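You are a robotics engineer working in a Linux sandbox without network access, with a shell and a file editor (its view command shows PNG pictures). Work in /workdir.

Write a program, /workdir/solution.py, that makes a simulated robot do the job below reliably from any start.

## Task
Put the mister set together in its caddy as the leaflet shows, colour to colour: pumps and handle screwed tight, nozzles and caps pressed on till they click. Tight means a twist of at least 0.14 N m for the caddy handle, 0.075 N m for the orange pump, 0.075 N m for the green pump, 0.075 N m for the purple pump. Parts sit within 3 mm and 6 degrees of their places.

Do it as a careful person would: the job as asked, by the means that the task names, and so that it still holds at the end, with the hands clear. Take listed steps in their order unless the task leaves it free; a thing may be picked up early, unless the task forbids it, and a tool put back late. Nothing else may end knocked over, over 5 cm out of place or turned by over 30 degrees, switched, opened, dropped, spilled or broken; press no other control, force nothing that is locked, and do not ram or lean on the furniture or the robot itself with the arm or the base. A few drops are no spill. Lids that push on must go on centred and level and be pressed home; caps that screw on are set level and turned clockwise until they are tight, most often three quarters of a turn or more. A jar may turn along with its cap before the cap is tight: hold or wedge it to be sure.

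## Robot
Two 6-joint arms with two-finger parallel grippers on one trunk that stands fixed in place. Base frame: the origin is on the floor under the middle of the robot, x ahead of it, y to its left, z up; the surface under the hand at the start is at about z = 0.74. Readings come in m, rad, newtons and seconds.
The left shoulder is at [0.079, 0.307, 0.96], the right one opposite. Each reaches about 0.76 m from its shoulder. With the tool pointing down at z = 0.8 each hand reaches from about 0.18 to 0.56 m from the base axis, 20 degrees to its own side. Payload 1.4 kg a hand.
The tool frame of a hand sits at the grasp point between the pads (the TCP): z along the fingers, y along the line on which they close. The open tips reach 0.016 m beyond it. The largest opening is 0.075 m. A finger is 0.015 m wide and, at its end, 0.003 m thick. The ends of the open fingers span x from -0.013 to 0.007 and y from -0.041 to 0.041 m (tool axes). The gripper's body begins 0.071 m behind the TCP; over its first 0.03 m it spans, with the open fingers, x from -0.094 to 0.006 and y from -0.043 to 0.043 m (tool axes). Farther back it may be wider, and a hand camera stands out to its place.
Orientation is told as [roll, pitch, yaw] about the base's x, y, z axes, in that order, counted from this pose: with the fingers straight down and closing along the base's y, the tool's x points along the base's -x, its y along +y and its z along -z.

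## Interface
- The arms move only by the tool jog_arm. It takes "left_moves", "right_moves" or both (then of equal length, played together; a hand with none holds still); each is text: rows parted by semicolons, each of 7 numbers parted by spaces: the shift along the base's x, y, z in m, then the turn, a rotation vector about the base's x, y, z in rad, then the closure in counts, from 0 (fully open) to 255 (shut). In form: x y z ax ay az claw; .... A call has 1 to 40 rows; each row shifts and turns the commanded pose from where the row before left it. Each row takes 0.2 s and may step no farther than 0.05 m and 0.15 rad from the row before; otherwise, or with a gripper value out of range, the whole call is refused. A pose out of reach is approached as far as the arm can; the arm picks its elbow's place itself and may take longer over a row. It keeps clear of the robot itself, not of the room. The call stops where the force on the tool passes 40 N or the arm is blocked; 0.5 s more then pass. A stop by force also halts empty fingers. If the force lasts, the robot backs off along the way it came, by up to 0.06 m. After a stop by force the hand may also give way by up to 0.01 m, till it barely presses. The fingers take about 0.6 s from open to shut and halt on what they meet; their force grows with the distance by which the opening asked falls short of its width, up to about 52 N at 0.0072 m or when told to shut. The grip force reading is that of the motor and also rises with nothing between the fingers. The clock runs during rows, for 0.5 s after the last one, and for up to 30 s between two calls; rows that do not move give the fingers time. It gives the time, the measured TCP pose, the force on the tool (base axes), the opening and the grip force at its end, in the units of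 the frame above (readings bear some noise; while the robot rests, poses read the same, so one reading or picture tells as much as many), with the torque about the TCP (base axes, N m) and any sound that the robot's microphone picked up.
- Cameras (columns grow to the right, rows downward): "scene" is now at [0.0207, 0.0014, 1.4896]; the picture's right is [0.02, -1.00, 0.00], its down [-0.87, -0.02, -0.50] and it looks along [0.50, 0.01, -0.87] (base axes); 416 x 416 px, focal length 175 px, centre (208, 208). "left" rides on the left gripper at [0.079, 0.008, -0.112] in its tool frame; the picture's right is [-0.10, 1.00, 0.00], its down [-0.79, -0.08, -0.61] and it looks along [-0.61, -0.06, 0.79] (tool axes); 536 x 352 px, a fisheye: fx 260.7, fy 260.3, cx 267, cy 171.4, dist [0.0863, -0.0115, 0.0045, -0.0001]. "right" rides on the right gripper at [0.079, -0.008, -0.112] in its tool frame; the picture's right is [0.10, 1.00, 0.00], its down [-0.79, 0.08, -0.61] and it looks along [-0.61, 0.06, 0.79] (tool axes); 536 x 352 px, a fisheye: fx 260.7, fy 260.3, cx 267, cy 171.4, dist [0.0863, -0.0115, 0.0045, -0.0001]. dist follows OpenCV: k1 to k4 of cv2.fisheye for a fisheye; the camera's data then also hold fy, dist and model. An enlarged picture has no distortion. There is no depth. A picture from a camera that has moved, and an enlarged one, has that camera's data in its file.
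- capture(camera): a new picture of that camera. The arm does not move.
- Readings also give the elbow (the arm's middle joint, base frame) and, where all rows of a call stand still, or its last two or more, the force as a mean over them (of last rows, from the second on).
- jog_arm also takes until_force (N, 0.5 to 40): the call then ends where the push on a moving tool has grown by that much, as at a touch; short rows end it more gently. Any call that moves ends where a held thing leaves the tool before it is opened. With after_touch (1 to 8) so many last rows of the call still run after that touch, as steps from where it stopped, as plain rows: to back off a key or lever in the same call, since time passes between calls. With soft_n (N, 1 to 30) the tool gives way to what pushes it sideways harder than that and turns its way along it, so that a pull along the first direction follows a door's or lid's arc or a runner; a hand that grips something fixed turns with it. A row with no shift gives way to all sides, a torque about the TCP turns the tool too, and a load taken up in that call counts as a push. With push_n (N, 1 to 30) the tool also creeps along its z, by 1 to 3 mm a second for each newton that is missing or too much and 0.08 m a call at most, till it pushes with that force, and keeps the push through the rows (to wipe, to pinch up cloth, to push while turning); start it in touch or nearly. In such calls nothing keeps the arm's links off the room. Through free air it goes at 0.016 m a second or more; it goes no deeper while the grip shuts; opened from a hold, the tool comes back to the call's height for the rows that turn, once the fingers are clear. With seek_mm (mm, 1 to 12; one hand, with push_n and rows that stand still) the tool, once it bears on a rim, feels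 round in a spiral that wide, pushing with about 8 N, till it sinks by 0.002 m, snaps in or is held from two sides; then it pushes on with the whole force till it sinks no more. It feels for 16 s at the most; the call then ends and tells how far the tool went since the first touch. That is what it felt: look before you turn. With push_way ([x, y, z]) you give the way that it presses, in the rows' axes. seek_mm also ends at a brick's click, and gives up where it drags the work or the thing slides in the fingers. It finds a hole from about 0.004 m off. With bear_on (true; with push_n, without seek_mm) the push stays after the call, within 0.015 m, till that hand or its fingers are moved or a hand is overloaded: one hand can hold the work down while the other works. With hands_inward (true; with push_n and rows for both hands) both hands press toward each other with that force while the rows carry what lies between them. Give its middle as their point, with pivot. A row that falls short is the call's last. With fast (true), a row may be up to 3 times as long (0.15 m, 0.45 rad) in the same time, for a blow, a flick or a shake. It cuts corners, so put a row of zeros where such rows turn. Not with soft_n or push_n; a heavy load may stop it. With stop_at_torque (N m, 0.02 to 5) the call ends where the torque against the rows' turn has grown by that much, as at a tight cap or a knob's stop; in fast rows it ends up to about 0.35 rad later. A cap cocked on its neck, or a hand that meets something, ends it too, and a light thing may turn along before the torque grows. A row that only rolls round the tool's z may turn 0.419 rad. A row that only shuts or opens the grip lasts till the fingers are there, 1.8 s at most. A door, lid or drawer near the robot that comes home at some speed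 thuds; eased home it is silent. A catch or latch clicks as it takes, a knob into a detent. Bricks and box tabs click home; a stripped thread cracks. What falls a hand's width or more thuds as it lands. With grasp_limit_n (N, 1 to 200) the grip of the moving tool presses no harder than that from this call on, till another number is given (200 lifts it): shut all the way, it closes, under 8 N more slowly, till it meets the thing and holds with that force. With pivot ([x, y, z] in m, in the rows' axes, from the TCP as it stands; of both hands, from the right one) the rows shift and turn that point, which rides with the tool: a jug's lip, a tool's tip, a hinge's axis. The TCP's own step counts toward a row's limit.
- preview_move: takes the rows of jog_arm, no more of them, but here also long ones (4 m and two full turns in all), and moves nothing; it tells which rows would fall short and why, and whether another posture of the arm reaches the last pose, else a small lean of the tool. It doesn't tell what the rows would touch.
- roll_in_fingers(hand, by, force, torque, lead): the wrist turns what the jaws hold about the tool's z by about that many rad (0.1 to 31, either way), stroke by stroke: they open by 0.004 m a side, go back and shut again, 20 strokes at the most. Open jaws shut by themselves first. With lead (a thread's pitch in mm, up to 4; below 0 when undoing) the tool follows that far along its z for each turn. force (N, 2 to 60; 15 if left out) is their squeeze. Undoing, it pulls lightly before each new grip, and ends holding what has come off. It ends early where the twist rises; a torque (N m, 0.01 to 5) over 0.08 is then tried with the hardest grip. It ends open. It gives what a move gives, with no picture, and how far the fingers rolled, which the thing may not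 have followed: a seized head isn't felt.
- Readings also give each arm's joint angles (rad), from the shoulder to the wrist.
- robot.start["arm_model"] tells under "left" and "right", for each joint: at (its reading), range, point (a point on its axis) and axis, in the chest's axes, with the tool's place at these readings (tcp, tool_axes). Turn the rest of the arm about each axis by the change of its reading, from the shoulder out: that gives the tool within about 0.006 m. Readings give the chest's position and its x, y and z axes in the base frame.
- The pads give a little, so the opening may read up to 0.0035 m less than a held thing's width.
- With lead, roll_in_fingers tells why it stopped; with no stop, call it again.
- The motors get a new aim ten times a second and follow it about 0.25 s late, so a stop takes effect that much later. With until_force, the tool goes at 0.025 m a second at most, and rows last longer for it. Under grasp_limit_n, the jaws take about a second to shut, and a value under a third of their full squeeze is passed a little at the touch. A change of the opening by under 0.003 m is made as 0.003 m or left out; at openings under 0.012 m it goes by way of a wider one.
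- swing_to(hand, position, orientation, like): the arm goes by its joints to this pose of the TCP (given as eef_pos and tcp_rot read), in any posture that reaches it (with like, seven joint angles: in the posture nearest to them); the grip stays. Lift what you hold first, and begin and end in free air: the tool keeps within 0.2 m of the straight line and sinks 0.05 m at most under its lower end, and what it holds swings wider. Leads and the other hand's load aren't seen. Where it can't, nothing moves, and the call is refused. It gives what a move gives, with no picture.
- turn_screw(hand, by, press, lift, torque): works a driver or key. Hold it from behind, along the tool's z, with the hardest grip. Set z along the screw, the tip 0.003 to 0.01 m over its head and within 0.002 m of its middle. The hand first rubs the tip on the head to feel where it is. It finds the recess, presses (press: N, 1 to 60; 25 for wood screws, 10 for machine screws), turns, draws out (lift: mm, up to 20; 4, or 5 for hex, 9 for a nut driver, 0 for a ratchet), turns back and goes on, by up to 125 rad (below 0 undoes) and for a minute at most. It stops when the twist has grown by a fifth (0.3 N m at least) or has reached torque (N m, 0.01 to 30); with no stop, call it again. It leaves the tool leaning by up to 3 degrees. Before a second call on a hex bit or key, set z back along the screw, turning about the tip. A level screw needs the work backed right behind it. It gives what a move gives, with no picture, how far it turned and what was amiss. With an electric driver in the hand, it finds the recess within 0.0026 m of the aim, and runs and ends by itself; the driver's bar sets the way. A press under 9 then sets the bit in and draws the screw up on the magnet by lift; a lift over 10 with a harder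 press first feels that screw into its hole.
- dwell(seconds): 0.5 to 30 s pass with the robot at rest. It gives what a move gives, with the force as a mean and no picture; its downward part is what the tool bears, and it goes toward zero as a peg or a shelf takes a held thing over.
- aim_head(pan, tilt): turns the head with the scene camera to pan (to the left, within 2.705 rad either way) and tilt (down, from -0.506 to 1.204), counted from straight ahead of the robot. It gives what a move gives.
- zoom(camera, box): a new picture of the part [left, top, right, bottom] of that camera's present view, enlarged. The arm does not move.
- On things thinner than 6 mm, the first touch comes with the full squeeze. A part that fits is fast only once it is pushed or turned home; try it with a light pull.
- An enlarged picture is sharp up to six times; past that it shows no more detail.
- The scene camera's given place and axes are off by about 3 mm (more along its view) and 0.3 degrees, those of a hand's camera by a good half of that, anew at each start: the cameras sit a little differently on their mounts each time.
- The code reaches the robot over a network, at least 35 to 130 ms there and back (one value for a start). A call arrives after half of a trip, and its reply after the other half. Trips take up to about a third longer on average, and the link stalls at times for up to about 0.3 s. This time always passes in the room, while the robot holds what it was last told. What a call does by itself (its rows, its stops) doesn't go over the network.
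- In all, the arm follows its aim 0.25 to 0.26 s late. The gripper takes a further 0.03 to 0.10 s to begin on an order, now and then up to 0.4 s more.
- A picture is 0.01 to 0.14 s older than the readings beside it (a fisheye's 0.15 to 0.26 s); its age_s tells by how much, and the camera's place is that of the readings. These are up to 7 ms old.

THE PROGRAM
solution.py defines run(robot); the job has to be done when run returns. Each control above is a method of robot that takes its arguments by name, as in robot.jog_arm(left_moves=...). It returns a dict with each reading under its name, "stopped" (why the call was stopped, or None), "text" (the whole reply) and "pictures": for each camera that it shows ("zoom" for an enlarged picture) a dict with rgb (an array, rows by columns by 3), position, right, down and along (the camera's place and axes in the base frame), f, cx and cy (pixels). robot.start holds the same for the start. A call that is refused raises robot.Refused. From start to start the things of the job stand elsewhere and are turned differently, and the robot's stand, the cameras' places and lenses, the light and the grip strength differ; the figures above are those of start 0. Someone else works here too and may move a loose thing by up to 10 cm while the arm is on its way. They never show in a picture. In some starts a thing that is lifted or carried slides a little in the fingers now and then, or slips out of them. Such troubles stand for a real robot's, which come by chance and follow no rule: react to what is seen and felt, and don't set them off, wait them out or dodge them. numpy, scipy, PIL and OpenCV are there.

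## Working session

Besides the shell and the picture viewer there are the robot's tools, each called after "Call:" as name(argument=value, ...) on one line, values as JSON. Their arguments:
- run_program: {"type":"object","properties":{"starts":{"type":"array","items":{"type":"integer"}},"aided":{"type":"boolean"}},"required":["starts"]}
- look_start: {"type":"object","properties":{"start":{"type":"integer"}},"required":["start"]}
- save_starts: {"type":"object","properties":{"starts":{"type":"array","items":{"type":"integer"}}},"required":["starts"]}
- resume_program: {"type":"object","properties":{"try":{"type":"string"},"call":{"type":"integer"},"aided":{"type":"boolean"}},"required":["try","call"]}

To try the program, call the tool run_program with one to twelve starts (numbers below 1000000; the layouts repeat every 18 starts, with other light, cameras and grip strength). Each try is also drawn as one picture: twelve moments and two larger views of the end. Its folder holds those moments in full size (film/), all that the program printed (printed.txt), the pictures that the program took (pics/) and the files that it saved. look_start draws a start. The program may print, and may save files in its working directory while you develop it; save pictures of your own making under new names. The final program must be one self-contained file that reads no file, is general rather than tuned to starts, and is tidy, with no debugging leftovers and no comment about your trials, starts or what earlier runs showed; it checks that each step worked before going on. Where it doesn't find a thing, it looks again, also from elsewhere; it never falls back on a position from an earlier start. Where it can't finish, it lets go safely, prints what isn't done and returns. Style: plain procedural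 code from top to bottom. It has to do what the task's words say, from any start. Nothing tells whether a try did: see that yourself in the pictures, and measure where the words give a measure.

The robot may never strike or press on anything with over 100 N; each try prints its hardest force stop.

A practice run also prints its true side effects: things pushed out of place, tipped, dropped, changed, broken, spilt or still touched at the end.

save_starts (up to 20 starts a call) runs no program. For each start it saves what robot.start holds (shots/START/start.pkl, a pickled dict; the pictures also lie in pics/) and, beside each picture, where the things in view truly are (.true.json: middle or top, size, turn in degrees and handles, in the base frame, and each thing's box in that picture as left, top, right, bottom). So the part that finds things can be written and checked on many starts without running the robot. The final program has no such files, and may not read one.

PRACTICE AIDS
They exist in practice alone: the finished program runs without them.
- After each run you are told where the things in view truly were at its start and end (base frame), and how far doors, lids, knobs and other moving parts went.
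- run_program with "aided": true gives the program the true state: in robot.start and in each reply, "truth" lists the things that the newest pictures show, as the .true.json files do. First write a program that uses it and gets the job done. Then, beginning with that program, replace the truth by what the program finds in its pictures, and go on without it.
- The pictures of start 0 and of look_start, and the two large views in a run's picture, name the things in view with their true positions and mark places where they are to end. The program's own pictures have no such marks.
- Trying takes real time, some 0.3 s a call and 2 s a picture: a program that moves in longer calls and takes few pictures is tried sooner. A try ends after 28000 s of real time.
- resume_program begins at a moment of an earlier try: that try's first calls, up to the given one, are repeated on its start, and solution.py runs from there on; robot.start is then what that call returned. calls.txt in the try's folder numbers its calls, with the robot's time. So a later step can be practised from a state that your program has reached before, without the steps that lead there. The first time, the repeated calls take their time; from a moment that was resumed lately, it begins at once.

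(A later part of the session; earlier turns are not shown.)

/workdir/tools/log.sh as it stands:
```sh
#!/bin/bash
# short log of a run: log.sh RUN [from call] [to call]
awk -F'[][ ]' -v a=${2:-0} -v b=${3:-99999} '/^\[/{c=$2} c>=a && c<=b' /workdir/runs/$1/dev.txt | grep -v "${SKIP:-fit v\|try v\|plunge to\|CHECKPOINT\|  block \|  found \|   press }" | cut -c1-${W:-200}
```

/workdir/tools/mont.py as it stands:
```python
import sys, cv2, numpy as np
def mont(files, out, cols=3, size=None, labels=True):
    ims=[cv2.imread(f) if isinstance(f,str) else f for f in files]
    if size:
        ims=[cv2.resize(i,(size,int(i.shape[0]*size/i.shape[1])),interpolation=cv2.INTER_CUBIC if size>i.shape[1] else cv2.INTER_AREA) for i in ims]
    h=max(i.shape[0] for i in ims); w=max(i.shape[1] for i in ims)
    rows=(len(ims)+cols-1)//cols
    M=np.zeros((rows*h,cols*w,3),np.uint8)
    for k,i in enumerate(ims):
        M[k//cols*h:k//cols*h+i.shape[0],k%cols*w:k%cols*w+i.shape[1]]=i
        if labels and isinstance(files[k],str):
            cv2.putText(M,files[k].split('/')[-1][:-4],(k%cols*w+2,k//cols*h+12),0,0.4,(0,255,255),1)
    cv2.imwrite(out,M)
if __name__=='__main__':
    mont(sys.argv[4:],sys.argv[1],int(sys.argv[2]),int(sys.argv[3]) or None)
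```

Call:
run_program(starts=[77,62,63,67,68,69,60,64], aided=true)

```text
start 77: the program ran to its end; ended at 2036 s after 1187 calls; force stops 0; side effects: none; picture: runs/043_start77/film.png
truly, at the start (base frame, m): bamboo caddy middle [0.507, -0.102, 0.76], turned 144.0 degrees; orange bottle middle [0.423, 0.172, 0.782], turned -7.0 degrees; green bottle middle [0.463, 0.058, 0.782], turned -101.0 degrees; purple bottle middle [0.525, 0.073, 0.782], turned 77.0 degrees; refill funnel middle [0.571, -0.382, 0.813], turned 164.0 degrees; caddy handle middle [0.511, 0.208, 0.812], turned 151.0 degrees; orange pump middle [0.698, -0.148, 0.753], turned -151.0 degrees; orange nozzle middle [0.422, -0.26, 0.747], turned 125.0 degrees; orange cap middle [0.723, 0.221, 0.754], turned -88.0 degrees; green pump middle [0.371, -0.27, 0.753], turned -162.0 degrees; green nozzle middle [0.719, -0.462, 0.747], turned 96.0 degrees; green cap middle [0.689, 0.092, 0.754], turned 176.0 degrees; purple pump middle [0.365, -0.323, 0.753], turned 138.0 degrees; purple nozzle middle [0.716, -0.245, 0.747], turned -81.0 degrees; purple cap middle [0.617, 0.196, 0.754], turned -140.0 degrees; soap box middle [0.515, 0.385, 0.748], turned -84.0 degrees
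truly, at the end (base frame, m): bamboo caddy middle [0.505, -0.1, 0.76], turned 147.0 degrees; orange bottle middle [0.56, -0.089, 0.791], turned -22.0 degrees; green bottle middle [0.516, -0.154, 0.791], turned -111.0 degrees; purple bottle middle [0.451, -0.111, 0.791], turned 76.0 degrees; refill funnel middle [0.494, -0.047, 0.77], turned -160.0 degrees; caddy handle middle [0.505, -0.1, 0.841], turned 105.0 degrees; orange pump middle [0.56, -0.089, 0.81], turned -100.0 degrees; orange nozzle middle [0.56, -0.089, 0.852], turned 141.0 degrees; orange cap middle [0.56, -0.089, 0.852], turned -111.0 degrees; green pump middle [0.516, -0.154, 0.81], turned -148.0 degrees; green nozzle middle [0.516, -0.154, 0.852], turned 106.0 degrees; green cap middle [0.516, -0.154, 0.852], turned 142.0 degrees; purple pump middle [0.451, -0.111, 0.81], turned -132.0 degrees; purple nozzle middle [0.451, -0.111, 0.853], turned -38.0 degrees; purple cap middle [0.451, -0.111, 0.852], turned -125.0 degrees; pink mailer right front ear middle [0.419, 0.585, 0.741], turned to -0.0 degrees (shut 90.0, open 0.0)
truly, parts that move: pink mailer right front ear turns from 90 (shut) to 0 (open) degrees: -0 at the start, -0 to -0 on the way, -0 at the end
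Trouble: the right arm stopped: stopped in row 3 (right hand): the arm was blocked; the commanded pose is now the measured one
The mister set is together.

start 62: the program ran to its end; ended at 1476 s after 829 calls; force stops 0; side effects: none; picture: runs/043_start62/film.png
truly, at the start (base frame, m): bamboo caddy middle [0.525, 0.025, 0.76], turned -90.0 degrees; orange bottle middle [0.492, 0.398, 0.782], turned -18.0 degrees; green bottle middle [0.497, 0.251, 0.782], turned 122.0 degrees; purple bottle middle [0.385, 0.134, 0.782], turned 77.0 degrees; refill funnel middle [0.645, -0.251, 0.813], turned -172.0 degrees; caddy handle middle [0.431, 0.342, 0.812], turned -158.0 degrees; orange pump middle [0.442, -0.11, 0.753], turned -124.0 degrees; orange nozzle middle [0.402, -0.004, 0.747], turned -23.0 degrees; orange cap middle [0.368, 0.25, 0.754], turned -169.0 degrees; green pump middle [0.648, -0.014, 0.753], turned -147.0 degrees; green nozzle middle [0.406, -0.124, 0.747], turned 127.0 degrees; green cap middle [0.456, 0.174, 0.754], turned 70.0 degrees; purple pump middle [0.577, -0.133, 0.753], turned 77.0 degrees; purple nozzle middle [0.366, 0.021, 0.747], turned -107.0 degrees; purple cap middle [0.377, 0.321, 0.754], turned -8.0 degrees; soap box middle [0.465, 0.535, 0.748], turned -84.0 degrees
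truly, at the end (base frame, m): bamboo caddy middle [0.525, 0.025, 0.76], turned -90.0 degrees; orange bottle middle [0.427, 0.352, 0.758], turned 43.0 degrees; green bottle middle [0.563, 0.064, 0.791], turned 110.0 degrees; purple bottle middle [0.564, -0.014, 0.791], turned -170.0 degrees; refill funnel middle [0.486, -0.013, 0.77], turned -149.0 degrees; caddy handle middle [0.431, 0.431, 0.753], turned 19.0 degrees; orange pump middle [0.44, 0.338, 0.758], turned -137.0 degrees; orange nozzle middle [0.467, 0.285, 0.747], turned 27.0 degrees; orange cap middle [0.368, 0.25, 0.754], turned -169.0 degrees; green pump middle [0.563, 0.064, 0.81], turned -178.0 degrees; green nozzle middle [0.563, 0.064, 0.852], turned 162.0 degrees; green cap middle [0.456, 0.174, 0.754], turned 70.0 degrees; purple pump middle [0.564, -0.014, 0.81], turned -29.0 degrees; purple nozzle middle [0.564, -0.014, 0.852], turned -95.0 degrees; purple cap middle [0.377, 0.321, 0.754], turned -8.0 degrees
Trouble: the orange nozzle is held up on its way down
Trouble: the orange nozzle is held up on its way down
Trouble: the seat of the orange nozzle is not where it was
Trouble: the seat of the orange nozzle is not where it was
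Trouble: the seat of the orange nozzle is not where it was
Trouble: the seat of the orange nozzle is not where it was
Trouble: the seat of the orange nozzle is not where it was
Not done: orange nozzle, orange cap, green cap, purple cap, handle

start 63: the program ran to its end; ended at 1834 s after 1053 calls; force stops 0; side effects: none; picture: runs/043_start63/film.png
truly, at the start (base frame, m): bamboo caddy middle [0.478, 0.082, 0.76], turned -100.0 degrees; orange bottle middle [0.442, 0.268, 0.782], turned 140.0 degrees; green bottle middle [0.307, 0.146, 0.782], turned -69.0 degrees; purple bottle middle [0.291, 0.266, 0.782], turned 150.0 degrees; refill funnel middle [0.459, -0.25, 0.813], turned 173.0 degrees; caddy handle middle [0.256, 0.407, 0.812], turned -143.0 degrees; orange pump middle [0.265, -0.321, 0.753], turned -112.0 degrees; orange nozzle middle [0.267, -0.151, 0.747], turned -79.0 degrees; orange cap middle [0.646, 0.238, 0.754], turned -176.0 degrees; green pump middle [0.421, -0.342, 0.753], turned 107.0 degrees; green nozzle middle [0.356, -0.226, 0.747], turned 130.0 degrees; green cap middle [0.358, -0.1, 0.754], turned -3.0 degrees; purple pump middle [0.338, -0.236, 0.753], turned -81.0 degrees; purple nozzle middle [0.3, -0.072, 0.747], turned -33.0 degrees; purple cap middle [0.334, 0.384, 0.754], turned 39.0 degrees; pump holder middle [0.463, -0.224, 0.775], turned -97.0 degrees
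truly, at the end (base frame, m): bamboo caddy middle [0.479, 0.083, 0.76], turned -100.0 degrees; orange bottle middle [0.447, 0.129, 0.791], turned -72.0 degrees; green bottle middle [0.525, 0.114, 0.791], turned -52.0 degrees; purple bottle middle [0.511, 0.038, 0.791], turned 66.0 degrees; refill funnel middle [0.433, 0.051, 0.77], turned -148.0 degrees; caddy handle middle [0.479, 0.083, 0.841], turned -155.0 degrees; orange pump middle [0.447, 0.129, 0.81], turned 25.0 degrees; orange nozzle middle [0.447, 0.129, 0.852], turned -34.0 degrees; orange cap middle [0.447, 0.129, 0.852], turned 174.0 degrees; green pump middle [0.525, 0.114, 0.81], turned -102.0 degrees; green nozzle middle [0.525, 0.114, 0.852], turned 168.0 degrees; green cap middle [0.525, 0.114, 0.852], turned 24.0 degrees; purple pump middle [0.511, 0.038, 0.81], turned -117.0 degrees; purple nozzle middle [0.511, 0.038, 0.852], turned -16.0 degrees; purple cap middle [0.511, 0.038, 0.852], turned -51.0 degrees; pink mailer right front ear middle [0.269, 0.735, 0.741], turned to -0.0 degrees (shut 90.0, open 0.0)
truly, parts that move: pink mailer right front ear turns from 90 (shut) to 0 (open) degrees: -0 at the start, -0 to -0 on the way, -0 at the end
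Trouble: the purple nozzle is not where it was
Trouble: no clear way for the left arm
Trouble: the left arm stopped: stopped in row 25 (left hand): the held thing left the tool; the commanded pose is now the measured one
Trouble: no clear way for the left arm
The mister set is together.

start 67: the program ran to its end; ended at 1099 s after 620 calls; force stops 0; side effects: none; picture: runs/043_start67/film.png
truly, at the start (base frame, m): bamboo caddy middle [0.421, 0.117, 0.76], turned -164.0 degrees; orange bottle middle [0.454, 0.347, 0.782], turned -114.0 degrees; green bottle middle [0.531, 0.493, 0.782], turned -153.0 degrees; purple bottle middle [0.433, 0.456, 0.782], turned 15.0 degrees; refill funnel middle [0.543, -0.146, 0.813], turned 166.0 degrees; caddy handle middle [0.354, 0.487, 0.812], turned 162.0 degrees; orange pump middle [0.603, -0.214, 0.753], turned 173.0 degrees; orange nozzle middle [0.414, -0.232, 0.747], turned 110.0 degrees; orange cap middle [0.357, 0.248, 0.754], turned 165.0 degrees; green pump middle [0.383, -0.205, 0.753], turned 143.0 degrees; green cap middle [0.376, 0.337, 0.754], turned 10.0 degrees; purple pump middle [0.441, -0.157, 0.752], turned -154.0 degrees; purple nozzle middle [0.448, -0.075, 0.747], turned 82.0 degrees; purple cap middle [0.534, 0.295, 0.754], turned 44.0 degrees; soap box middle [0.415, 0.635, 0.748], turned -84.0 degrees; long blue tile middle [0.471, -0.642, 0.744], turned -94.0 degrees
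truly, at the end (base frame, m): bamboo caddy middle [0.421, 0.117, 0.76], turned -164.0 degrees; orange bottle middle [0.449, 0.165, 0.791], turned -146.0 degrees; green bottle middle [0.469, 0.091, 0.791], turned -57.0 degrees; purple bottle middle [0.393, 0.07, 0.791], turned 107.0 degrees; refill funnel middle [0.374, 0.144, 0.77], turned -166.0 degrees; caddy handle middle [0.354, 0.487, 0.812], turned 162.0 degrees; orange pump middle [0.603, -0.214, 0.753], turned 173.0 degrees; orange nozzle middle [0.414, -0.232, 0.747], turned 110.0 degrees; orange cap middle [0.357, 0.248, 0.754], turned 165.0 degrees; green pump middle [0.469, 0.091, 0.81], turned -149.0 degrees; green nozzle middle [0.53, -0.289, 0.747], turned 9.0 degrees; green cap middle [0.376, 0.337, 0.754], turned 10.0 degrees; purple pump middle [0.393, 0.07, 0.81], turned -147.0 degrees; purple nozzle middle [0.448, -0.075, 0.747], turned 82.0 degrees; purple cap middle [0.534, 0.295, 0.754], turned 44.0 degrees
Trouble: the orange pump is not where it was
Trouble: the orange pump is not where it was
Trouble: the orange pump is not where it was
Trouble: the orange pump is not where it was
Trouble: the orange pump is not where it was
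Trouble: the orange pump is not where it was
Trouble: the orange pump is not where it was
Not done: orange pump, orange nozzle, green nozzle, purple nozzle, orange cap, green cap, purple cap, handle

start 68: the program ran to its end; ended at 1174 s after 657 calls; force stops 0; side effects: none; picture: runs/043_start68/film.png
truly, at the start (base frame, m): bamboo caddy middle [0.47, 0.062, 0.76], turned -8.0 degrees; orange bottle middle [0.507, 0.195, 0.782], turned 8.0 degrees; green bottle middle [0.607, 0.23, 0.782], turned -35.0 degrees; purple bottle middle [0.453, 0.295, 0.782], turned -145.0 degrees; refill funnel middle [0.494, -0.305, 0.813], turned 176.0 degrees; caddy handle middle [0.535, 0.284, 0.812], turned 147.0 degrees; orange pump middle [0.341, -0.349, 0.753], turned 86.0 degrees; orange nozzle middle [0.608, -0.405, 0.747], turned -70.0 degrees; orange cap middle [0.295, 0.184, 0.754], turned -178.0 degrees; green pump middle [0.397, -0.218, 0.753], turned -72.0 degrees; green nozzle middle [0.286, -0.04, 0.747], turned 75.0 degrees; green cap middle [0.343, 0.091, 0.754], turned 108.0 degrees; purple pump middle [0.538, -0.173, 0.753], turned -122.0 degrees; purple nozzle middle [0.402, -0.442, 0.747], turned 94.0 degrees; purple cap middle [0.553, 0.342, 0.754], turned -136.0 degrees; soap box middle [0.415, 0.485, 0.748], turned -84.0 degrees
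truly, at the end (base frame, m): bamboo caddy middle [0.471, 0.062, 0.76], turned -8.0 degrees; orange bottle middle [0.426, 0.03, 0.791], turned -9.0 degrees; green bottle middle [0.439, 0.107, 0.791], turned -87.0 degrees; purple bottle middle [0.516, 0.096, 0.791], turned -167.0 degrees; refill funnel middle [0.504, 0.019, 0.77], turned -152.0 degrees; caddy handle middle [0.535, 0.284, 0.812], turned 148.0 degrees; orange pump middle [0.426, 0.03, 0.81], turned -124.0 degrees; orange nozzle middle [0.608, -0.405, 0.747], turned -70.0 degrees; orange cap middle [0.295, 0.184, 0.754], turned -178.0 degrees; green pump middle [0.37, 0.2, 0.752], turned 80.0 degrees; green nozzle middle [0.286, -0.04, 0.747], turned 75.0 degrees; green cap middle [0.343, 0.091, 0.754], turned 108.0 degrees; purple pump middle [0.516, 0.096, 0.81], turned -106.0 degrees; purple nozzle middle [0.402, -0.442, 0.747], turned 94.0 degrees; purple cap middle [0.553, 0.342, 0.754], turned -136.0 degrees; pink mailer right front ear middle [0.319, 0.685, 0.741], turned to -0.0 degrees (shut 90.0, open 0.0)
truly, parts that move: pink mailer right front ear turns from 90 (shut) to 0 (open) degrees: -0 at the start, -0 to -0 on the way, -0 at the end
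Trouble: the green pump is not where it seemed to be
Trouble: the seat of the green pump is not where it was
Trouble: the seat of the green pump is not where it was
Trouble: the seat of the green pump is not where it was
Trouble: the green pump is held up on its way down
Trouble: the green pump is held up on its way down
Trouble: the green pump is held up on its way down
Not done: green pump, orange nozzle, green nozzle, purple nozzle, orange cap, green cap, purple cap, handle

start 69: the program ran to its end; ended at 1745 s after 983 calls; force stops 0; side effects: mister green on the floor; pump green on the floor; picture: runs/043_start69/film.png
truly, at the start (base frame, m): bamboo caddy middle [0.543, -0.009, 0.76], turned 15.0 degrees; orange bottle middle [0.341, 0.37, 0.782], turned -180.0 degrees; green bottle middle [0.621, 0.269, 0.782], turned -129.0 degrees; purple bottle middle [0.343, 0.266, 0.782], turned 3.0 degrees; refill funnel middle [0.482, -0.311, 0.813], turned 174.0 degrees; caddy handle middle [0.426, 0.344, 0.812], turned 177.0 degrees; orange nozzle middle [0.638, -0.179, 0.747], turned -40.0 degrees; orange cap middle [0.289, -0.071, 0.754], turned -70.0 degrees; green pump middle [0.333, -0.171, 0.753], turned 27.0 degrees; green nozzle middle [0.312, -0.132, 0.747], turned 4.0 degrees; green cap middle [0.339, -0.051, 0.754], turned -155.0 degrees; purple pump middle [0.562, -0.153, 0.753], turned 30.0 degrees; purple nozzle middle [0.329, -0.364, 0.747], turned -33.0 degrees; purple cap middle [0.415, 0.061, 0.754], turned 56.0 degrees; pump holder middle [0.485, -0.285, 0.775], turned -96.0 degrees; soap box middle [0.415, 0.485, 0.748], turned -84.0 degrees
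truly, at the end (base frame, m): bamboo caddy middle [0.543, -0.009, 0.76], turned 14.0 degrees; orange bottle middle [0.515, -0.057, 0.791], turned 98.0 degrees; purple bottle middle [0.572, 0.039, 0.791], turned 145.0 degrees; refill funnel middle [0.591, -0.037, 0.77], turned -159.0 degrees; caddy handle middle [0.426, 0.344, 0.812], turned 177.0 degrees; orange nozzle middle [0.515, -0.057, 0.852], turned -2.0 degrees; orange cap middle [0.289, -0.071, 0.754], turned -70.0 degrees; green pump middle [0.147, 0.641, 0.018], turned -58.0 degrees; green nozzle middle [0.342, 0.196, 0.747], turned 46.0 degrees; green cap middle [0.339, -0.051, 0.754], turned -155.0 degrees; purple pump middle [0.572, 0.039, 0.81], turned -152.0 degrees; purple nozzle middle [0.571, 0.039, 0.852], turned 66.0 degrees; purple cap middle [0.415, 0.061, 0.754], turned 56.0 degrees; pink mailer right front ear middle [0.319, 0.685, 0.741], turned to -0.0 degrees (shut 90.0, open 0.0); pink mailer right inner wall middle [0.405, 0.606, 0.741], turned to 0.0 degrees (shut 90.0, open 0.0); pink mailer right wall top middle [0.405, 0.64, 0.741], turned to 0.0 degrees (shut 90.0, open 0.0)
truly, parts that move: pink mailer right front ear turns from 90 (shut) to 0 (open) degrees: -0 at the start, -0 to -0 on the way, -0 at the end; pink mailer right inner wall turns from 90 (shut) to 0 (open) degrees: 0 at the start, 0 to 0 on the way, 0 at the end; pink mailer right wall top turns from 90 (shut) to 0 (open) degrees: 0 at the start, 0 to 0 on the way, 0 at the end
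Trouble: the orange bottle does not go in
Trouble: the green nozzle is held up on its way down
Trouble: the seat of the green nozzle is not where it was
Trouble: the seat of the green nozzle is not where it was
Trouble: the seat of the green nozzle is not where it was
Trouble: the seat of the green nozzle is not where it was
Trouble: the seat of the green nozzle is not where it was
Trouble: the seat of the green nozzle is not where it was
Not done: green nozzle, orange cap, green cap, purple cap, handle

start 60: the program ran to its end; ended at 2045 s after 1192 calls; force stops 0; side effects: none; picture: runs/043_start60/film.png
truly, at the start (base frame, m): bamboo caddy middle [0.497, -0.07, 0.76], turned -87.0 degrees; orange bottle middle [0.638, 0.021, 0.782], turned -166.0 degrees; green bottle middle [0.535, 0.078, 0.782], turned 159.0 degrees; purple bottle middle [0.65, 0.264, 0.782], turned -139.0 degrees; refill funnel middle [0.603, -0.309, 0.813], turned 176.0 degrees; caddy handle middle [0.561, 0.307, 0.812], turned 169.0 degrees; orange pump middle [0.451, -0.255, 0.753], turned 67.0 degrees; orange nozzle middle [0.38, -0.33, 0.747], turned 32.0 degrees; orange cap middle [0.358, 0.2, 0.754], turned 65.0 degrees; green pump middle [0.484, -0.407, 0.753], turned 20.0 degrees; green nozzle middle [0.37, -0.075, 0.747], turned -168.0 degrees; green cap middle [0.377, 0.131, 0.754], turned -118.0 degrees; purple pump middle [0.401, -0.203, 0.753], turned -47.0 degrees; purple nozzle middle [0.465, -0.437, 0.747], turned -18.0 degrees; purple cap middle [0.377, 0.072, 0.754], turned -50.0 degrees; soap box middle [0.465, 0.435, 0.748], turned -84.0 degrees
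truly, at the end (base frame, m): bamboo caddy middle [0.498, -0.069, 0.76], turned -87.0 degrees; orange bottle middle [0.457, -0.032, 0.791], turned 174.0 degrees; green bottle middle [0.534, -0.029, 0.791], turned 78.0 degrees; purple bottle middle [0.54, -0.11, 0.793], turned 154.0 degrees; refill funnel middle [0.461, -0.11, 0.77], turned -159.0 degrees; caddy handle middle [0.509, -0.1, 0.835], turned 121.0 degrees; orange pump middle [0.457, -0.032, 0.81], turned -155.0 degrees; orange nozzle middle [0.457, -0.032, 0.852], turned 64.0 degrees; orange cap middle [0.457, -0.032, 0.852], turned 50.0 degrees; green pump middle [0.534, -0.029, 0.81], turned 114.0 degrees; green nozzle middle [0.534, -0.029, 0.852], turned -180.0 degrees; green cap middle [0.534, -0.029, 0.852], turned -146.0 degrees; purple pump middle [0.541, -0.112, 0.811], turned -164.0 degrees; purple cap middle [0.542, -0.117, 0.853], turned -76.0 degrees; pink mailer right front ear middle [0.369, 0.635, 0.741], turned to -0.0 degrees (shut 90.0, open 0.0); pink mailer front wall middle [0.368, 0.755, 0.741], turned to 0.0 degrees (shut 90.0, open 0.0)
truly, parts that move: pink mailer right front ear turns from 90 (shut) to 0 (open) degrees: -0 at the start, -0 to -0 on the way, -0 at the end; pink mailer front wall turns from 90 (shut) to 0 (open) degrees: 0 at the start, 0 to 0 on the way, 0 at the end
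Trouble: the seat of the orange pump is not where it was
Trouble: the seat of the orange pump is not where it was
Trouble: the orange pump is not on its seat
Trouble: the left arm stopped: stopped in row 22 (left hand): the held thing left the tool; the commanded pose is now the measured one
Trouble: the handle is not on its seat
Trouble: the handle is not to be seen
Trouble: the handle is not to be seen
Trouble: the handle is not to be seen
Trouble: the handle is not to be seen
in assemble
    if not went_well(put_in, name) and isinstance(world['trouble'], Cramped) and tries[name] > 1:
           ~~~~~~~~~^^^^^^^^^^^^^^
  File "solution.py", line 2225, in went_well
    if not attempt(recover):
           ~~~~~~~^^^^^^^^^
  File "solution.py", line 2213, in attempt
    step(*arguments)
    ~~~~^^^^^^^^^^^^
  File "solution.py", line 2342, in recover
    if _DEV['troubles'] > _DEV.get('max troubles', 8): raise RuntimeError('too many troubles')
                                                       ^^^^^^^^^^^^^^^^^^^^^^^^^^^^^^^^^^^^^^^
RuntimeError: too many troubles

start 64: the program ran to its end; ended at 1023 s after 575 calls; force stops 0; side effects: pump orange on the floor; picture: runs/043_start64/film.png
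truly, at the start (base frame, m): bamboo caddy middle [0.365, 0.088, 0.76], turned -10.0 degrees; orange bottle middle [0.363, 0.342, 0.782], turned 91.0 degrees; green bottle middle [0.617, 0.442, 0.782], turned 103.0 degrees; purple bottle middle [0.471, 0.243, 0.782], turned 89.0 degrees; refill funnel middle [0.54, -0.201, 0.813], turned -164.0 degrees; caddy handle middle [0.445, 0.435, 0.812], turned -143.0 degrees; orange pump middle [0.585, 0.154, 0.753], turned -46.0 degrees; orange nozzle middle [0.366, -0.101, 0.747], turned 45.0 degrees; orange cap middle [0.375, 0.229, 0.754], turned -110.0 degrees; green pump middle [0.609, -0.166, 0.753], turned -94.0 degrees; green nozzle middle [0.417, -0.212, 0.747], turned -128.0 degrees; green cap middle [0.584, 0.079, 0.754], turned 42.0 degrees; purple pump middle [0.576, -0.084, 0.752], turned 38.0 degrees; purple nozzle middle [0.289, -0.281, 0.747], turned 38.0 degrees; purple cap middle [0.57, 0.287, 0.754], turned 40.0 degrees; long blue tile middle [0.471, -0.692, 0.744], turned -94.0 degrees
truly, at the end (base frame, m): bamboo caddy middle [0.365, 0.088, 0.76], turned -10.0 degrees; orange bottle middle [0.321, 0.056, 0.791], turned 37.0 degrees; green bottle middle [0.333, 0.133, 0.791], turned 51.0 degrees; purple bottle middle [0.409, 0.12, 0.791], turned -138.0 degrees; refill funnel middle [0.397, 0.043, 0.77], turned -135.0 degrees; caddy handle middle [0.445, 0.435, 0.812], turned -143.0 degrees; orange pump middle [0.642, -0.143, 0.012], turned -92.0 degrees; orange nozzle middle [0.366, -0.101, 0.747], turned 45.0 degrees; orange cap middle [0.375, 0.229, 0.754], turned -110.0 degrees; green pump middle [0.609, -0.166, 0.753], turned -94.0 degrees; green nozzle middle [0.417, -0.212, 0.747],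 turned -128.0 degrees; green cap middle [0.584, 0.079, 0.754], turned 42.0 degrees; purple pump middle [0.409, 0.12, 0.81], turned -107.0 degrees; purple nozzle middle [0.289, -0.281, 0.747], turned 38.0 degrees; purple cap middle [0.57, 0.287, 0.754], turned 40.0 degrees; pump holder middle [0.531, -0.177, 0.775], turned -74.0 degrees
Trouble: the green pump is not where it was
Trouble: the seat of the orange pump is not where it was
Trouble: the seat of the orange pump is not where it was
Trouble: the orange pump is held up on its way down
Trouble: the seat of the orange pump is not where it was
Trouble: the seat of the orange pump is not where it was
Trouble: the orange pump is not on its seat
Trouble: the green pump is not where it was
Trouble: the green pump is not where it was
in assemble
    if not went_well(put_in, name) and isinstance(world['trouble'], Cramped) and tries[name] > 1:
           ~~~~~~~~~^^^^^^^^^^^^^^
  File "solution.py", line 2225, in went_well
    if not attempt(recover):
           ~~~~~~~^^^^^^^^^
  File "solution.py", line 2213, in attempt
    step(*arguments)
    ~~~~^^^^^^^^^^^^
  File "solution.py", line 2342, in recover
    if _DEV['troubles'] > _DEV.get('max troubles', 8): raise RuntimeError('too many troubles')
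                                                       ^^^^^^^^^^^^^^^^^^^^^^^^^^^^^^^^^^^^^^^
RuntimeError: too many troubles
```

```bash
cd /workdir
grep -n "TROUBLE\|DONE" runs/043_start62/dev.txt | cut -c1-170 | head -14; n=$(grep -m1 "TROUBLE" runs/043_start62/dev.txt | sed 's/^\[\([0-9]*\).*/\1/'); SKIP="try v\|CHECKP\|  block\|  found" W=170 tools/log.sh 043_start62 $((n-22)) $((n+32))
```

```text
102:[111 204s] DONE funnel (array([-39., -38.,  10.]), 0, [0.525, 0.025, 0.76], -90.0) cpu 30
143:[146 255s] DONE green bottle (array([40., 39., 31.]), 0, [0.525, 0.025, 0.76], -90.0) cpu 32
166:[173 307s] DONE purple bottle (array([ 40., -39.,  31.]), 0, [0.525, 0.025, 0.76], -90.0) cpu 34
188:[199 357s] DONE orange bottle (array([-40.,  38.,  31.]), 0, [0.525, 0.025, 0.76], -90.0) cpu 36
277:[346 652s] DONE green pump (array([39., 40., 50.]), 0, [0.525, 0.025, 0.76], -90.0) cpu 47
346:[467 886s] DONE purple pump (array([ 40., -39.,  50.]), 0, [0.525, 0.025, 0.76], -90.0) cpu 54
414:[587 1134s] DONE orange pump (array([-40.,  38.,  50.]), 0, [0.525, 0.025, 0.76], -90.0) cpu 60
466:[635 1203s] DONE green nozzle (array([38., 39., 92.]), 0, [0.525, 0.025, 0.76], -90.0) cpu 63
505:[674 1259s] DONE purple nozzle (array([ 39., -39.,  92.]), 1, [0.525, 0.025, 0.76], -90.0) cpu 65
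531:[700 1301s] TROUBLE the orange nozzle is held up on its way down ['attempt', 'put_in', 'put_in', 'set_on_seat', 'enter', 'go_to']
554:[720 1328s] TROUBLE the orange nozzle is held up on its way down ['attempt', 'put_in', 'put_in', 'set_on_seat', 'enter', 'go_to']
576:[739 1353s] TROUBLE the seat of the orange nozzle is not where it was ['attempt', 'put_in', 'put_in', 'set_on_seat', 'enter', 'check_both']
600:[758 1383s] TROUBLE the seat of the orange nozzle is not where it was ['attempt', 'put_in', 'put_in', 'set_on_seat', 'enter', 'check_both']
617:[774 1402s] TROUBLE the seat of the orange nozzle is not where it was ['attempt', 'put_in', 'put_in', 'set_on_seat', 'check_both']
[678 1265s]   fit v113 l nozzle 1.00 n82 [ 0.1 -0.6  0.1] [ 0. -0.  0.]
[679 1267s]    reach miss [ 0.29  0.67 -0.22]
[680 1268s]    reach miss [1.49 0.13 0.96]
[684 1274s]   fit v114 l nozzle 1.00 n73 [-0.2  0.1 -0.5] [ 0.3 -0.1 -0. ]
[684 1274s]  put: cost 0.6 seat [ 0.   -0.01  1.  ]
[687 1277s]   fit v115 l caddy 1.00 n168 [-0.  -0.3 -0.5] [ 0. -0.  0.]
[688 1277s]   fit v116 l nozzle 0.96 n26 [-0.1  0.   0.1] [-0.3  0.   0. ]
[688 1277s]   fit v116 l bottle+pump 0.86 n135 [0.1 1.1 0.1] [-0.1 -0.1  0. ]
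[688 1277s]   attempt orange nozzle 0 correction 0.0 0.0
[689 1280s]    plunge to 20.7 miss [-3.61 -1.41 -1.73] trim [0. 0. 0.]
[690 1283s]    plunge to 13.7 miss [ 1.94 -0.56  1.95] trim [3.61 1.41 1.73]
[691 1283s]   fit v117 l nozzle 1.00 n30 [-0.1  0.1  0.1] [-0.1 -0.  -0. ]
[691 1283s]   fit v117 l bottle+pump 0.83 n164 [-0.1  1.4  0. ] [-0.   0.1  0. ]
[692 1286s]    plunge to 12.1 miss [-0.2   1.3  -4.08] trim [2.06 1.86 0.17]
[693 1288s]    plunge to 12.1 miss [1.18 0.4  3.04] trim [2.16 1.21 2.21]
[694 1290s]    plunge to 12.1 miss [-0.38  1.12 -1.77] trim [1.57 1.01 0.69]
[695 1293s]    plunge to 12.1 miss [0.3  0.63 1.37] trim [1.76 0.45 1.58]
[696 1296s]    plunge to 6.0 miss [ 1.33 -0.17  1.98] trim [1.61 0.13 0.9 ]
[699 1298s]   fit v118 l nozzle 1.00 n34 [-0.1 -0.   0.1] [-0.1  0.2  0. ]
[699 1298s]   fit v118 l bottle+pump 0.93 n230 [ 0.7 -0.4  0.7] [ 0.4 -0.4  0. ]
[699 1298s]    seen height 6.4 beyond -1.6 across -0.0 dep 39 foot [ 1.16 -1.25  5.03] tilt [ 0.42 -0.34]
[699 1298s]   attempt orange nozzle 1 correction 1.1 0.0
[700 1301s]    plunge to 13.7 miss [11.86 -6.87 10.07] trim [1.61 0.13 0.9 ]
[700 1301s] TROUBLE the orange nozzle is held up on its way down ['attempt', 'put_in', 'put_in', 'set_on_seat', 'enter', 'go_to']
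[703 1304s]   fit v119 l nozzle 0.97 n74 [-0.1 -0.   0. ] [-0.2  0.3 -0. ]
[712 1310s]   fit v120 s caddy 1.00 n100 [ 0.5 -0.2 -0. ] [-0.  -0.   0.1]
[712 1310s]   fit v120 s rack 0.99 n121 [-0. -0.  0.] [0. 0. 0.]
[712 1310s]   fit v120 s leaflet 0.96 n95 [-0.1  0.   0. ] [-0. -0. -0.]
[712 1310s]   fit v120 s cap 1.00 n25 [-0.1 -0.  -0.1] [ 0. -0. -0.]
[712 1310s]   fit v120 s cap 1.00 n23 [ 0.   0.  -0.1] [-0.  0.  0.]
[712 1310s]   fit v120 s cap 1.00 n24 [ 0.1 -0.  -0.1] [-0.  0. -0.]
[712 1310s]   fit v120 s handle 0.90 n69 [ 0.   0.1 -0.1] [-0.  0.  0.]
[712 1310s]  put: cost 0.6 seat [-0.  0.  1.]
[715 1320s]   fit v121 l caddy 0.84 n179 [-0.   0.7 -0. ] [ 0.   0.  -0.2]
[716 1320s]   fit v122 l nozzle 1.00 n25 [-0.  0.  0.] [ 0.1 -0.4  0. ]
[716 1320s]   fit v122 l bottle+pump 0.50 n124 [-2.4 -4.3  1.1] [ 0.4 -0.4 -0. ]
[716 1320s]   attempt orange nozzle 0 correction 0.0 0.0
[717 1323s]    plunge to 20.7 miss [-0.62  0.98  2.21] trim [0. 0. 0.]
[718 1326s]    plunge to 13.7 miss [ 9.39 -5.28  6.89] trim [ 0.62 -0.98 -2.21]
[719 1326s]   fit v123 l nozzle 1.00 n29 [-0. -0. -0.] [-0.1  0.1 -0. ]
[719 1326s]   fit v123 l bottle+pump 0.50 n147 [-2.6 -0.2 -1.2] [0.7 1.2 0. ]
[720 1328s]    plunge to 12.1 miss [ 12.24 -10.1    6.33] trim [-6.89  3.24 -7.72]
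[720 1328s] TROUBLE the orange nozzle is held up on its way down ['attempt', 'put_in', 'put_in', 'set_on_seat', 'enter', 'go_to']
[723 1331s]   fit v124 l nozzle 0.97 n74 [-0.   0.1  0.1] [-0.1  0.3 -0. ]
[732 1337s]   fit v125 s caddy 1.00 n100 [ 0.3  0.  -0. ] [-0.   0.   0.2]
[732 1337s]   fit v125 s rack 0.99 n121 [-0.   0.1  0. ] [ 0.  0. -0.]
[732 1337s]   fit v125 s leaflet 0.96 n95 [ 0. -0.  0.] [-0. -0.  0.]
[732 1337s]   fit v125 s cap 1.00 n25 [-0.1 -0.  -0.1] [ 0.  0. -0.]
[732 1337s]   fit v125 s cap 1.00 n23 [ 0.   0.  -0.1] [-0.  0. -0.]
[732 1337s]   fit v125 s cap 1.00 n24 [ 0.1 -0.  -0.1] [-0.  0.  0.]
[732 1337s]   fit v125 s handle 0.90 n69 [ 0.   0.  -0.1] [-0.  0.  0.]
[732 1337s]  put: cost 0.7 seat [0.01 0.02 1.  ]
```

```bash
cd /workdir && d=runs/043_start62/v; python3 tools/mont.py tmp/m.png 4 330 $d/116.jpg $d/117.jpg $d/118.jpg $d/119.jpg $d/121.jpg $d/122.jpg $d/123.jpg $d/124.jpg; sed -n '696,701p;717,721p' runs/043_start62/calls.txt | cut -c1-330
```

```text
696 1295.7 s jog_arm
697 1297.1 s jog_arm
698 1298.2 s jog_arm
699 1298.3 s zoom
700 1301.1 s jog_arm
701 1303.0 s jog_arm
717 1323.2 s jog_arm
718 1325.7 s jog_arm
719 1325.8 s zoom
720 1328.4 s jog_arm
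721 1330.6 s jog_arm
```

View /workdir/tmp/m.png

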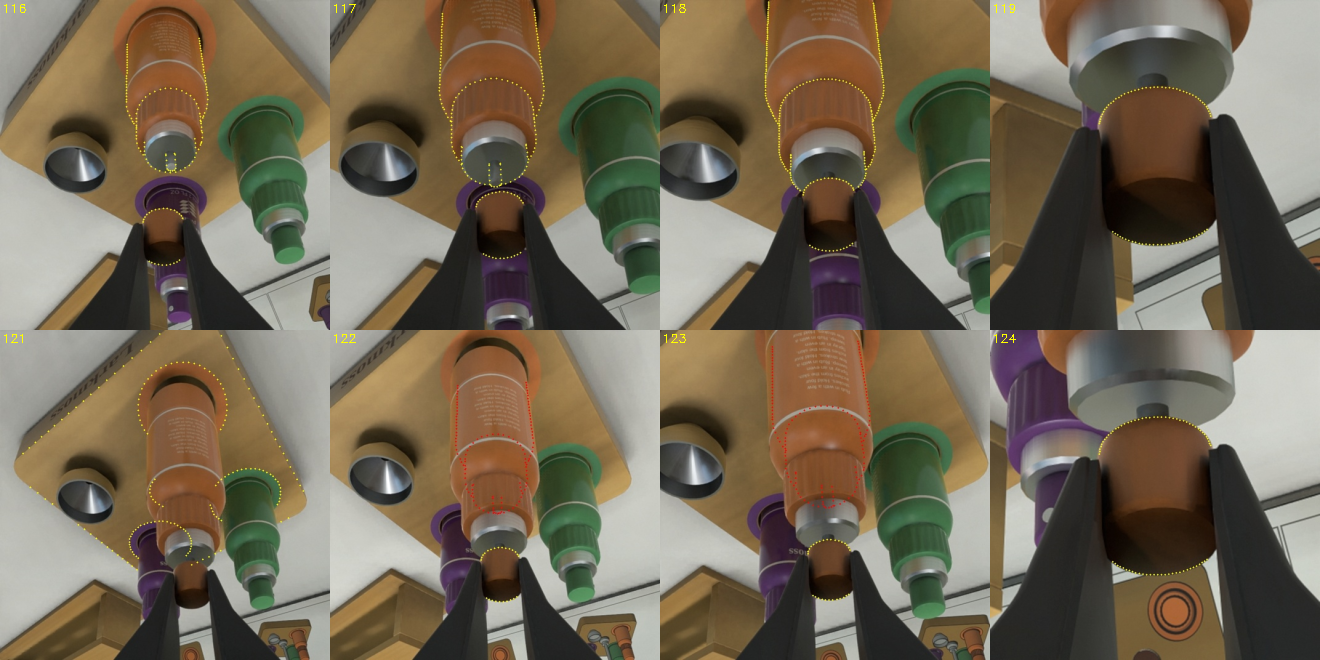

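```bash
cd /workdir && n=$(grep -m1 "TROUBLE the green nozzle" runs/043_start69/dev.txt | sed 's/^\[\([0-9]*\).*/\1/'); SKIP="try v\|CHECKP\|  block\|  found\|fit v" W=150 tools/log.sh 043_start69 $((n-8)) $n; echo; for s in 77 62 63 67 68 69 60 64; do echo == $s; grep "seen height\|attempt.* [1-9][0-9]* corr\|DONE\|snap\|width" runs/043_start$s/dev.txt | sed 's/^\[[0-9]* [0-9]*s\] *//; s/ foot.*//; s/(array.*//; s/seen height /h/; s/ beyond / b/; s/ across / a/; s/ dep / d/; s/attempt [a-z]* *[a-z]* /#/; s/ correction//; s/ROBOT jog_arm.*snap.*/SNAP/' | tr '\n' '|' | sed 's/DONE \([a-z ]*\)|/<\1>\n/g' | grep -v "^<" | cut -c1-900; done
```

```text
[856 1580s]    plunge to 12.1 miss [0.6  0.32 1.54] trim [1.43 1.1  0.48]
[857 1583s]    plunge to 12.1 miss [-0.95  1.75 -1.6 ] trim [ 1.13  0.93 -0.29]
[858 1585s]    plunge to 12.1 miss [0.2  0.78 1.53] trim [1.6  0.06 0.51]
[859 1588s]    plunge to 12.1 miss [1.15 0.03 1.41] trim [ 1.5  -0.33 -0.25]
[860 1590s]    plunge to 6.0 miss [1.2  0.26 1.61] trim [ 0.93 -0.34 -0.96]
[863 1593s]    seen height 6.6 beyond -1.8 across -0.0 dep 29 foot [ 0.91 -0.71  5.93] tilt [0.29 0.18]
[863 1593s]   attempt green nozzle 1 correction 1.3 0.0
[864 1596s]    plunge to 13.7 miss [10.35 -6.04 10.88] trim [ 0.93 -0.34 -0.96]
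[864 1596s] TROUBLE the green nozzle is held up on its way down ['attempt', 'put_in', 'put_in', 'set_on_seat', 'enter', 'go_to']

== 77
h14.8 b-4.0 a-0.5 d31|#1 2.9 0.4|h20.6 b4.0 a0.8 d29|#2 -0.1 -0.3|h14.7 b-4.0 a-0.0 d30|#3 2.9 -0.3|h15.7 b-3.3 a-0.5 d29|#4 5.3 0.1|h24.3 b4.0 a-0.6 d26|#5 2.3 0.6|h22.0 b4.0 a-1.3 d28|#6 -0.7 1.7|h15.7 b-3.3 a0.7 d29|#7 1.7 1.1|h20.8 b4.0 a1.9 d28|#8 -1.3 -0.5|<orange bottle >
h15.4 b-3.6 a-0.9 d32|#1 2.6 0.8|h21.8 b4.0 a1.5 d31|#2 -0.4 -0.5|h14.7 b-4.0 a-0.6 d32|#3 2.5 0.1|h21.2 b4.0 a-1.0 d30|#4 -0.4 0.9|h15.7 b-3.1 a1.4 d31|#5 1.9 -0.3|h21.1 b4.0 a-0.1 d30|#6 -1.1 -0.3|<purple bottle >
h7.9 b0.5 a0.0 d30|h5.3 b-3.9 a0.0 d31|SNAP|<orange nozzle >
h7.6 b0.1 a-0.3 d9|h5.9 b-4.0 a-0.0 d10|SNAP|h7.5 b-0.2 a0.1 d19|h5.7 b-4.0 a0.1 d18|SNAP|<purple nozzle >
h0.5 b-4.0 a-0.1 d39|h-1.6 b-4.0 a-0.4 d40|h0.8 b-4.0 a-0.1 d39|<green nozzle >
h2.9 b-4.0 a0.0 d20|SNAP|<orange cap >
h1.1 b-4.0 a0.6 d19|SNAP|<green cap >
h2.4 b-4.0 a0.1 d28|SNAP|<purple cap >
== 62
h7.8 b0.4 a-0.0 d31|h5.8 b-3.1 a-0.0 d31|SNAP|<green nozzle >
h7.3 b-0.7 a0.1 d22|h5.5 b-4.0 a0.1 d22|SNAP|<purple nozzle >
h6.4 b-1.6 a-0.0 d39|#1 1.1 0.0|
== 63
h7.5 b-0.1 a0.0 d22|h5.0 b-4.0 a0.0 d22|SNAP|<green nozzle >
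h8.1 b0.9 a0.0 d41|h5.8 b-2.4 a0.0 d41|SNAP|<orange nozzle >
h7.7 b0.3 a-0.1 d29|h5.3 b-4.0 a-0.3 d30|SNAP|<purple nozzle >
h2.2 b-4.0 a0.1 d36|SNAP|<green cap >
h2.1 b-4.0 a-0.2 d34|SNAP|<purple cap >
h3.0 b-4.0 a0.1 d29|SNAP|<orange cap >
== 67
h13.5 b-4.0 a-0.1 d63|#1 1.6 0.1|<orange bottle >
== 68
#1 0.0 0.0|
== 69
h15.2 b-4.0 a0.8 d30|#1 2.9 -0.7|h21.3 b4.0 a-0.8 d29|#2 -0.1 -0.0|h14.7 b-4.0 a0.3 d30|#3 2.9 -0.3|h15.5 b-3.7 a0.0 d30|#4 5.6 -0.3|h23.2 b4.0 a0.1 d26|#5 2.6 -0.4|h22.0 b4.0 a-1.5 d28|#6 -0.4 0.9|h20.1 b4.0 a3.5 d28|#7 -3.5 -2.1|h15.6 b-3.4 a-1.6 d29|#8 -0.9 -0.7|h16.3 b-2.2 a-1.3 d29|#9 0.7 0.4|h20.0 b4.0 a1.0 d28|#10 -2.3 -0.4|h13.2 b-4.0 a-0.1 d29|#11 0.7 -0.3|h15.0 b-4.0 a0.3 d30|#12 3.6 -0.6|h21.9 b4.0 a-0.6 d27|<orange bottle >
h7.5 b-0.2 a-0.1 d13|h5.9 b-4.0 a-0.1 d13|SNAP|<purple nozzle >
h7.2 b-0.7 a0.1 d31|h5.8 b-3.0 a0.1 d31|SNAP|<orange nozzle >
h6.6 b-1.8 a-0.0 d29|#1 1.3 0.0|
== 60
h15.2 b-4.0 a-1.3 d31|#1 2.9 1.1|h18.9 b2.4 a0.3 d30|#2 1.1 0.9|h14.4 b-4.0 a0.0 d31|#3 4.1 0.9|h22.6 b4.0 a1.8 d28|#4 1.1 -0.7|<purple bottle >
h7.5 b-0.1 a-0.0 d31|h5.6 b-3.4 a0.0 d31|SNAP|<purple nozzle >
h7.6 b0.2 a0.0 d23|h4.7 b-4.0 a0.1 d22|SNAP|<green nozzle >
h7.5 b-0.1 a-0.0 d40|h4.7 b-4.0 a0.0 d40|SNAP|<orange nozzle >
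h2.0 b-4.0 a-0.3 d35|SNAP|<purple cap >
h2.6 b-4.0 a0.0 d27|SNAP|<green cap >
h2.8 b-4.0 a-0.4 d36|SNAP|<orange cap >
h115.8 b4.0 a4.0 d75|#1 -0.9 -3.4|
== 64
h13.7 b-4.0 a0.8 d60|#1 1.7 -0.7|h11.1 b-4.0 a-0.1 d63|#2 3.3 -0.5|h23.5 b4.0 a-0.7 d62|#3 1.7 0.0|<purple bottle >
```

```bash
cd /workdir && n=$(grep -m1 "attempt orange bottle 0" runs/043_start77/dev.txt | sed 's/^\[\([0-9]*\).*/\1/'); SKIP="try v\|CHECKP\|  block\|  found\|caddy\|plunge to 2[23]" W=150 tools/log.sh 043_start77 $((n-8)) $((n+75)) | sed 's/ [0-9]*s\]/]/; s/ trim.*//'
```

```text
[142]    reach miss [-1.17  0.33  0.21]
[143]    reach miss [-1.31  0.63  0.5 ]
[147]   fit v30 r bottle 0.90 n186 [ 0.1  0.3 -0.2] [-0.   1.1 -0. ]
[147]  put: cost 2.2 seat [-0.  0.  1.]
[150]   fit v31 r bottle 1.00 n83 [0.2 0.  0.1] [-0.   0.3 -0. ]
[150]   attempt orange bottle 0 correction 0.0 0.0
[151]    plunge to 30.6 miss [-3.45  0.45 -2.77]
[153]   fit v32 r bottle 0.94 n89 [ 0.1  0.  -0.1] [-0.1  0.4  0. ]
[155]    plunge to 11.0 miss [0.35 0.53 4.56]
[156]   fit v33 r bottle 0.88 n83 [-0.2  0.  -0.2] [-0.3  1.9  0. ]
[156]    seen height 14.8 beyond -4.0 across -0.5 dep 31 foot [-0.86 -0.98 15.49] tilt [-0.04  0.09]
[156]   attempt orange bottle 1 correction 2.9 0.4
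[158]   fit v34 r bottle 0.92 n77 [0.4 0.  0.4] [ 0.1 -0.4 -0. ]
[164]    plunge to 11.0 miss [2.84 0.85 6.08]
[165]   fit v35 r bottle 0.95 n76 [ 0.3  0.  -0. ] [ 0.1  0.2 -0. ]
[165]    seen height 20.6 beyond 4.0 across 0.8 dep 29 foot [ 5.03  3.59 17.26] tilt [-0.08  0.17]
[165]   attempt orange bottle 2 correction -0.1 -0.3
[167]   fit v36 r bottle 0.91 n76 [ 0.2  0.  -0.1] [-0.1 -0.1 -0. ]
[171]    plunge to 11.0 miss [0.12 0.48 5.07]
[172]   fit v37 r bottle 0.80 n80 [-0.4 -0.1 -0.4] [-0.1  1.8  0. ]
[172]    seen height 14.7 beyond -4.0 across -0.0 dep 30 foot [-1.58 -0.86 15.77] tilt [-0.06  0.06]
[172]   attempt orange bottle 3 correction 2.9 -0.3
[174]   fit v38 r bottle 0.95 n74 [0.4 0.1 0.6] [ 0.1 -1.2 -0. ]
[177]    plunge to 11.0 miss [2.53 1.89 6.22]
[178]   fit v39 r bottle 0.76 n86 [-2.2 -0.6 -1.5] [-0.8  4.4  0. ]
[178]    seen height 15.7 beyond -3.3 across -0.5 dep 29 foot [ 0.16 -0.45 15.71] tilt [-0.16  0.11]
[178]   attempt orange bottle 4 correction 5.3 0.1
[180]   fit v40 r bottle 0.94 n71 [1.2 0.5 2.1] [ 0.8 -3.4  0. ]
[186]    plunge to 11.0 miss [5.27 2.62 7.48]
[187]   fit v41 r bottle 0.90 n71 [ 0.4  0.1 -0.3] [-0.  -1.1 -0. ]
[187]    seen height 24.3 beyond 4.0 across -0.6 dep 26 foot [11.36  5.28 18.17] tilt [-0.06  0.02]
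[187]   attempt orange bottle 5 correction 2.3 0.6
[189]   fit v42 r bottle 0.97 n74 [ 0.3 -0.  -0.1] [-0.  -0.5 -0. ]
[195]    plunge to 11.0 miss [5.56 1.03 7.23]
[196]   fit v43 r bottle 0.88 n74 [ 0.1  0.1 -0.1] [ 0.1 -0.1  0. ]
[196]    seen height 22.0 beyond 4.0 across -1.3 dep 28 foot [ 7.54  2.44 17.8 ] tilt [-0.12 -0.01]
[196]   attempt orange bottle 6 correction -0.7 1.7
[198]   fit v44 r bottle 0.92 n77 [ 0.1 -0.1 -0. ] [ 0.   0.1 -0. ]
[203]    plunge to 11.0 miss [ 1.74 -0.07  3.81]
[204]   fit v45 r bottle 0.93 n81 [0.4 0.  0.2] [-0.3  0.3 -0. ]
[204]    seen height 15.7 beyond -3.3 across 0.7 dep 29 foot [ 0.53  1.06 15.2 ] tilt [-0.02  0.01]
[204]   attempt orange bottle 7 correction 1.7 1.1
[206]   fit v46 r bottle 0.97 n76 [-0.1  0.  -0.2] [ 0.1  0.1 -0. ]
[211]    plunge to 11.0 miss [4.39 2.65 6.17]
[212]   fit v47 r bottle 0.92 n76 [0.1 0.  0. ] [0.1 0.2 0. ]
[212]    seen height 20.8 beyond 4.0 across 1.9 dep 28 foot [ 5.    4.72 17.28] tilt [-0.06  0.04]
[212]   attempt orange bottle 8 correction -1.3 -0.5
[214]   fit v48 r bottle 0.96 n76 [ 0.  -0.  -0.1] [-0.  -0.1  0. ]
[220]    plunge to 11.0 miss [0.3  0.32 1.86]
```

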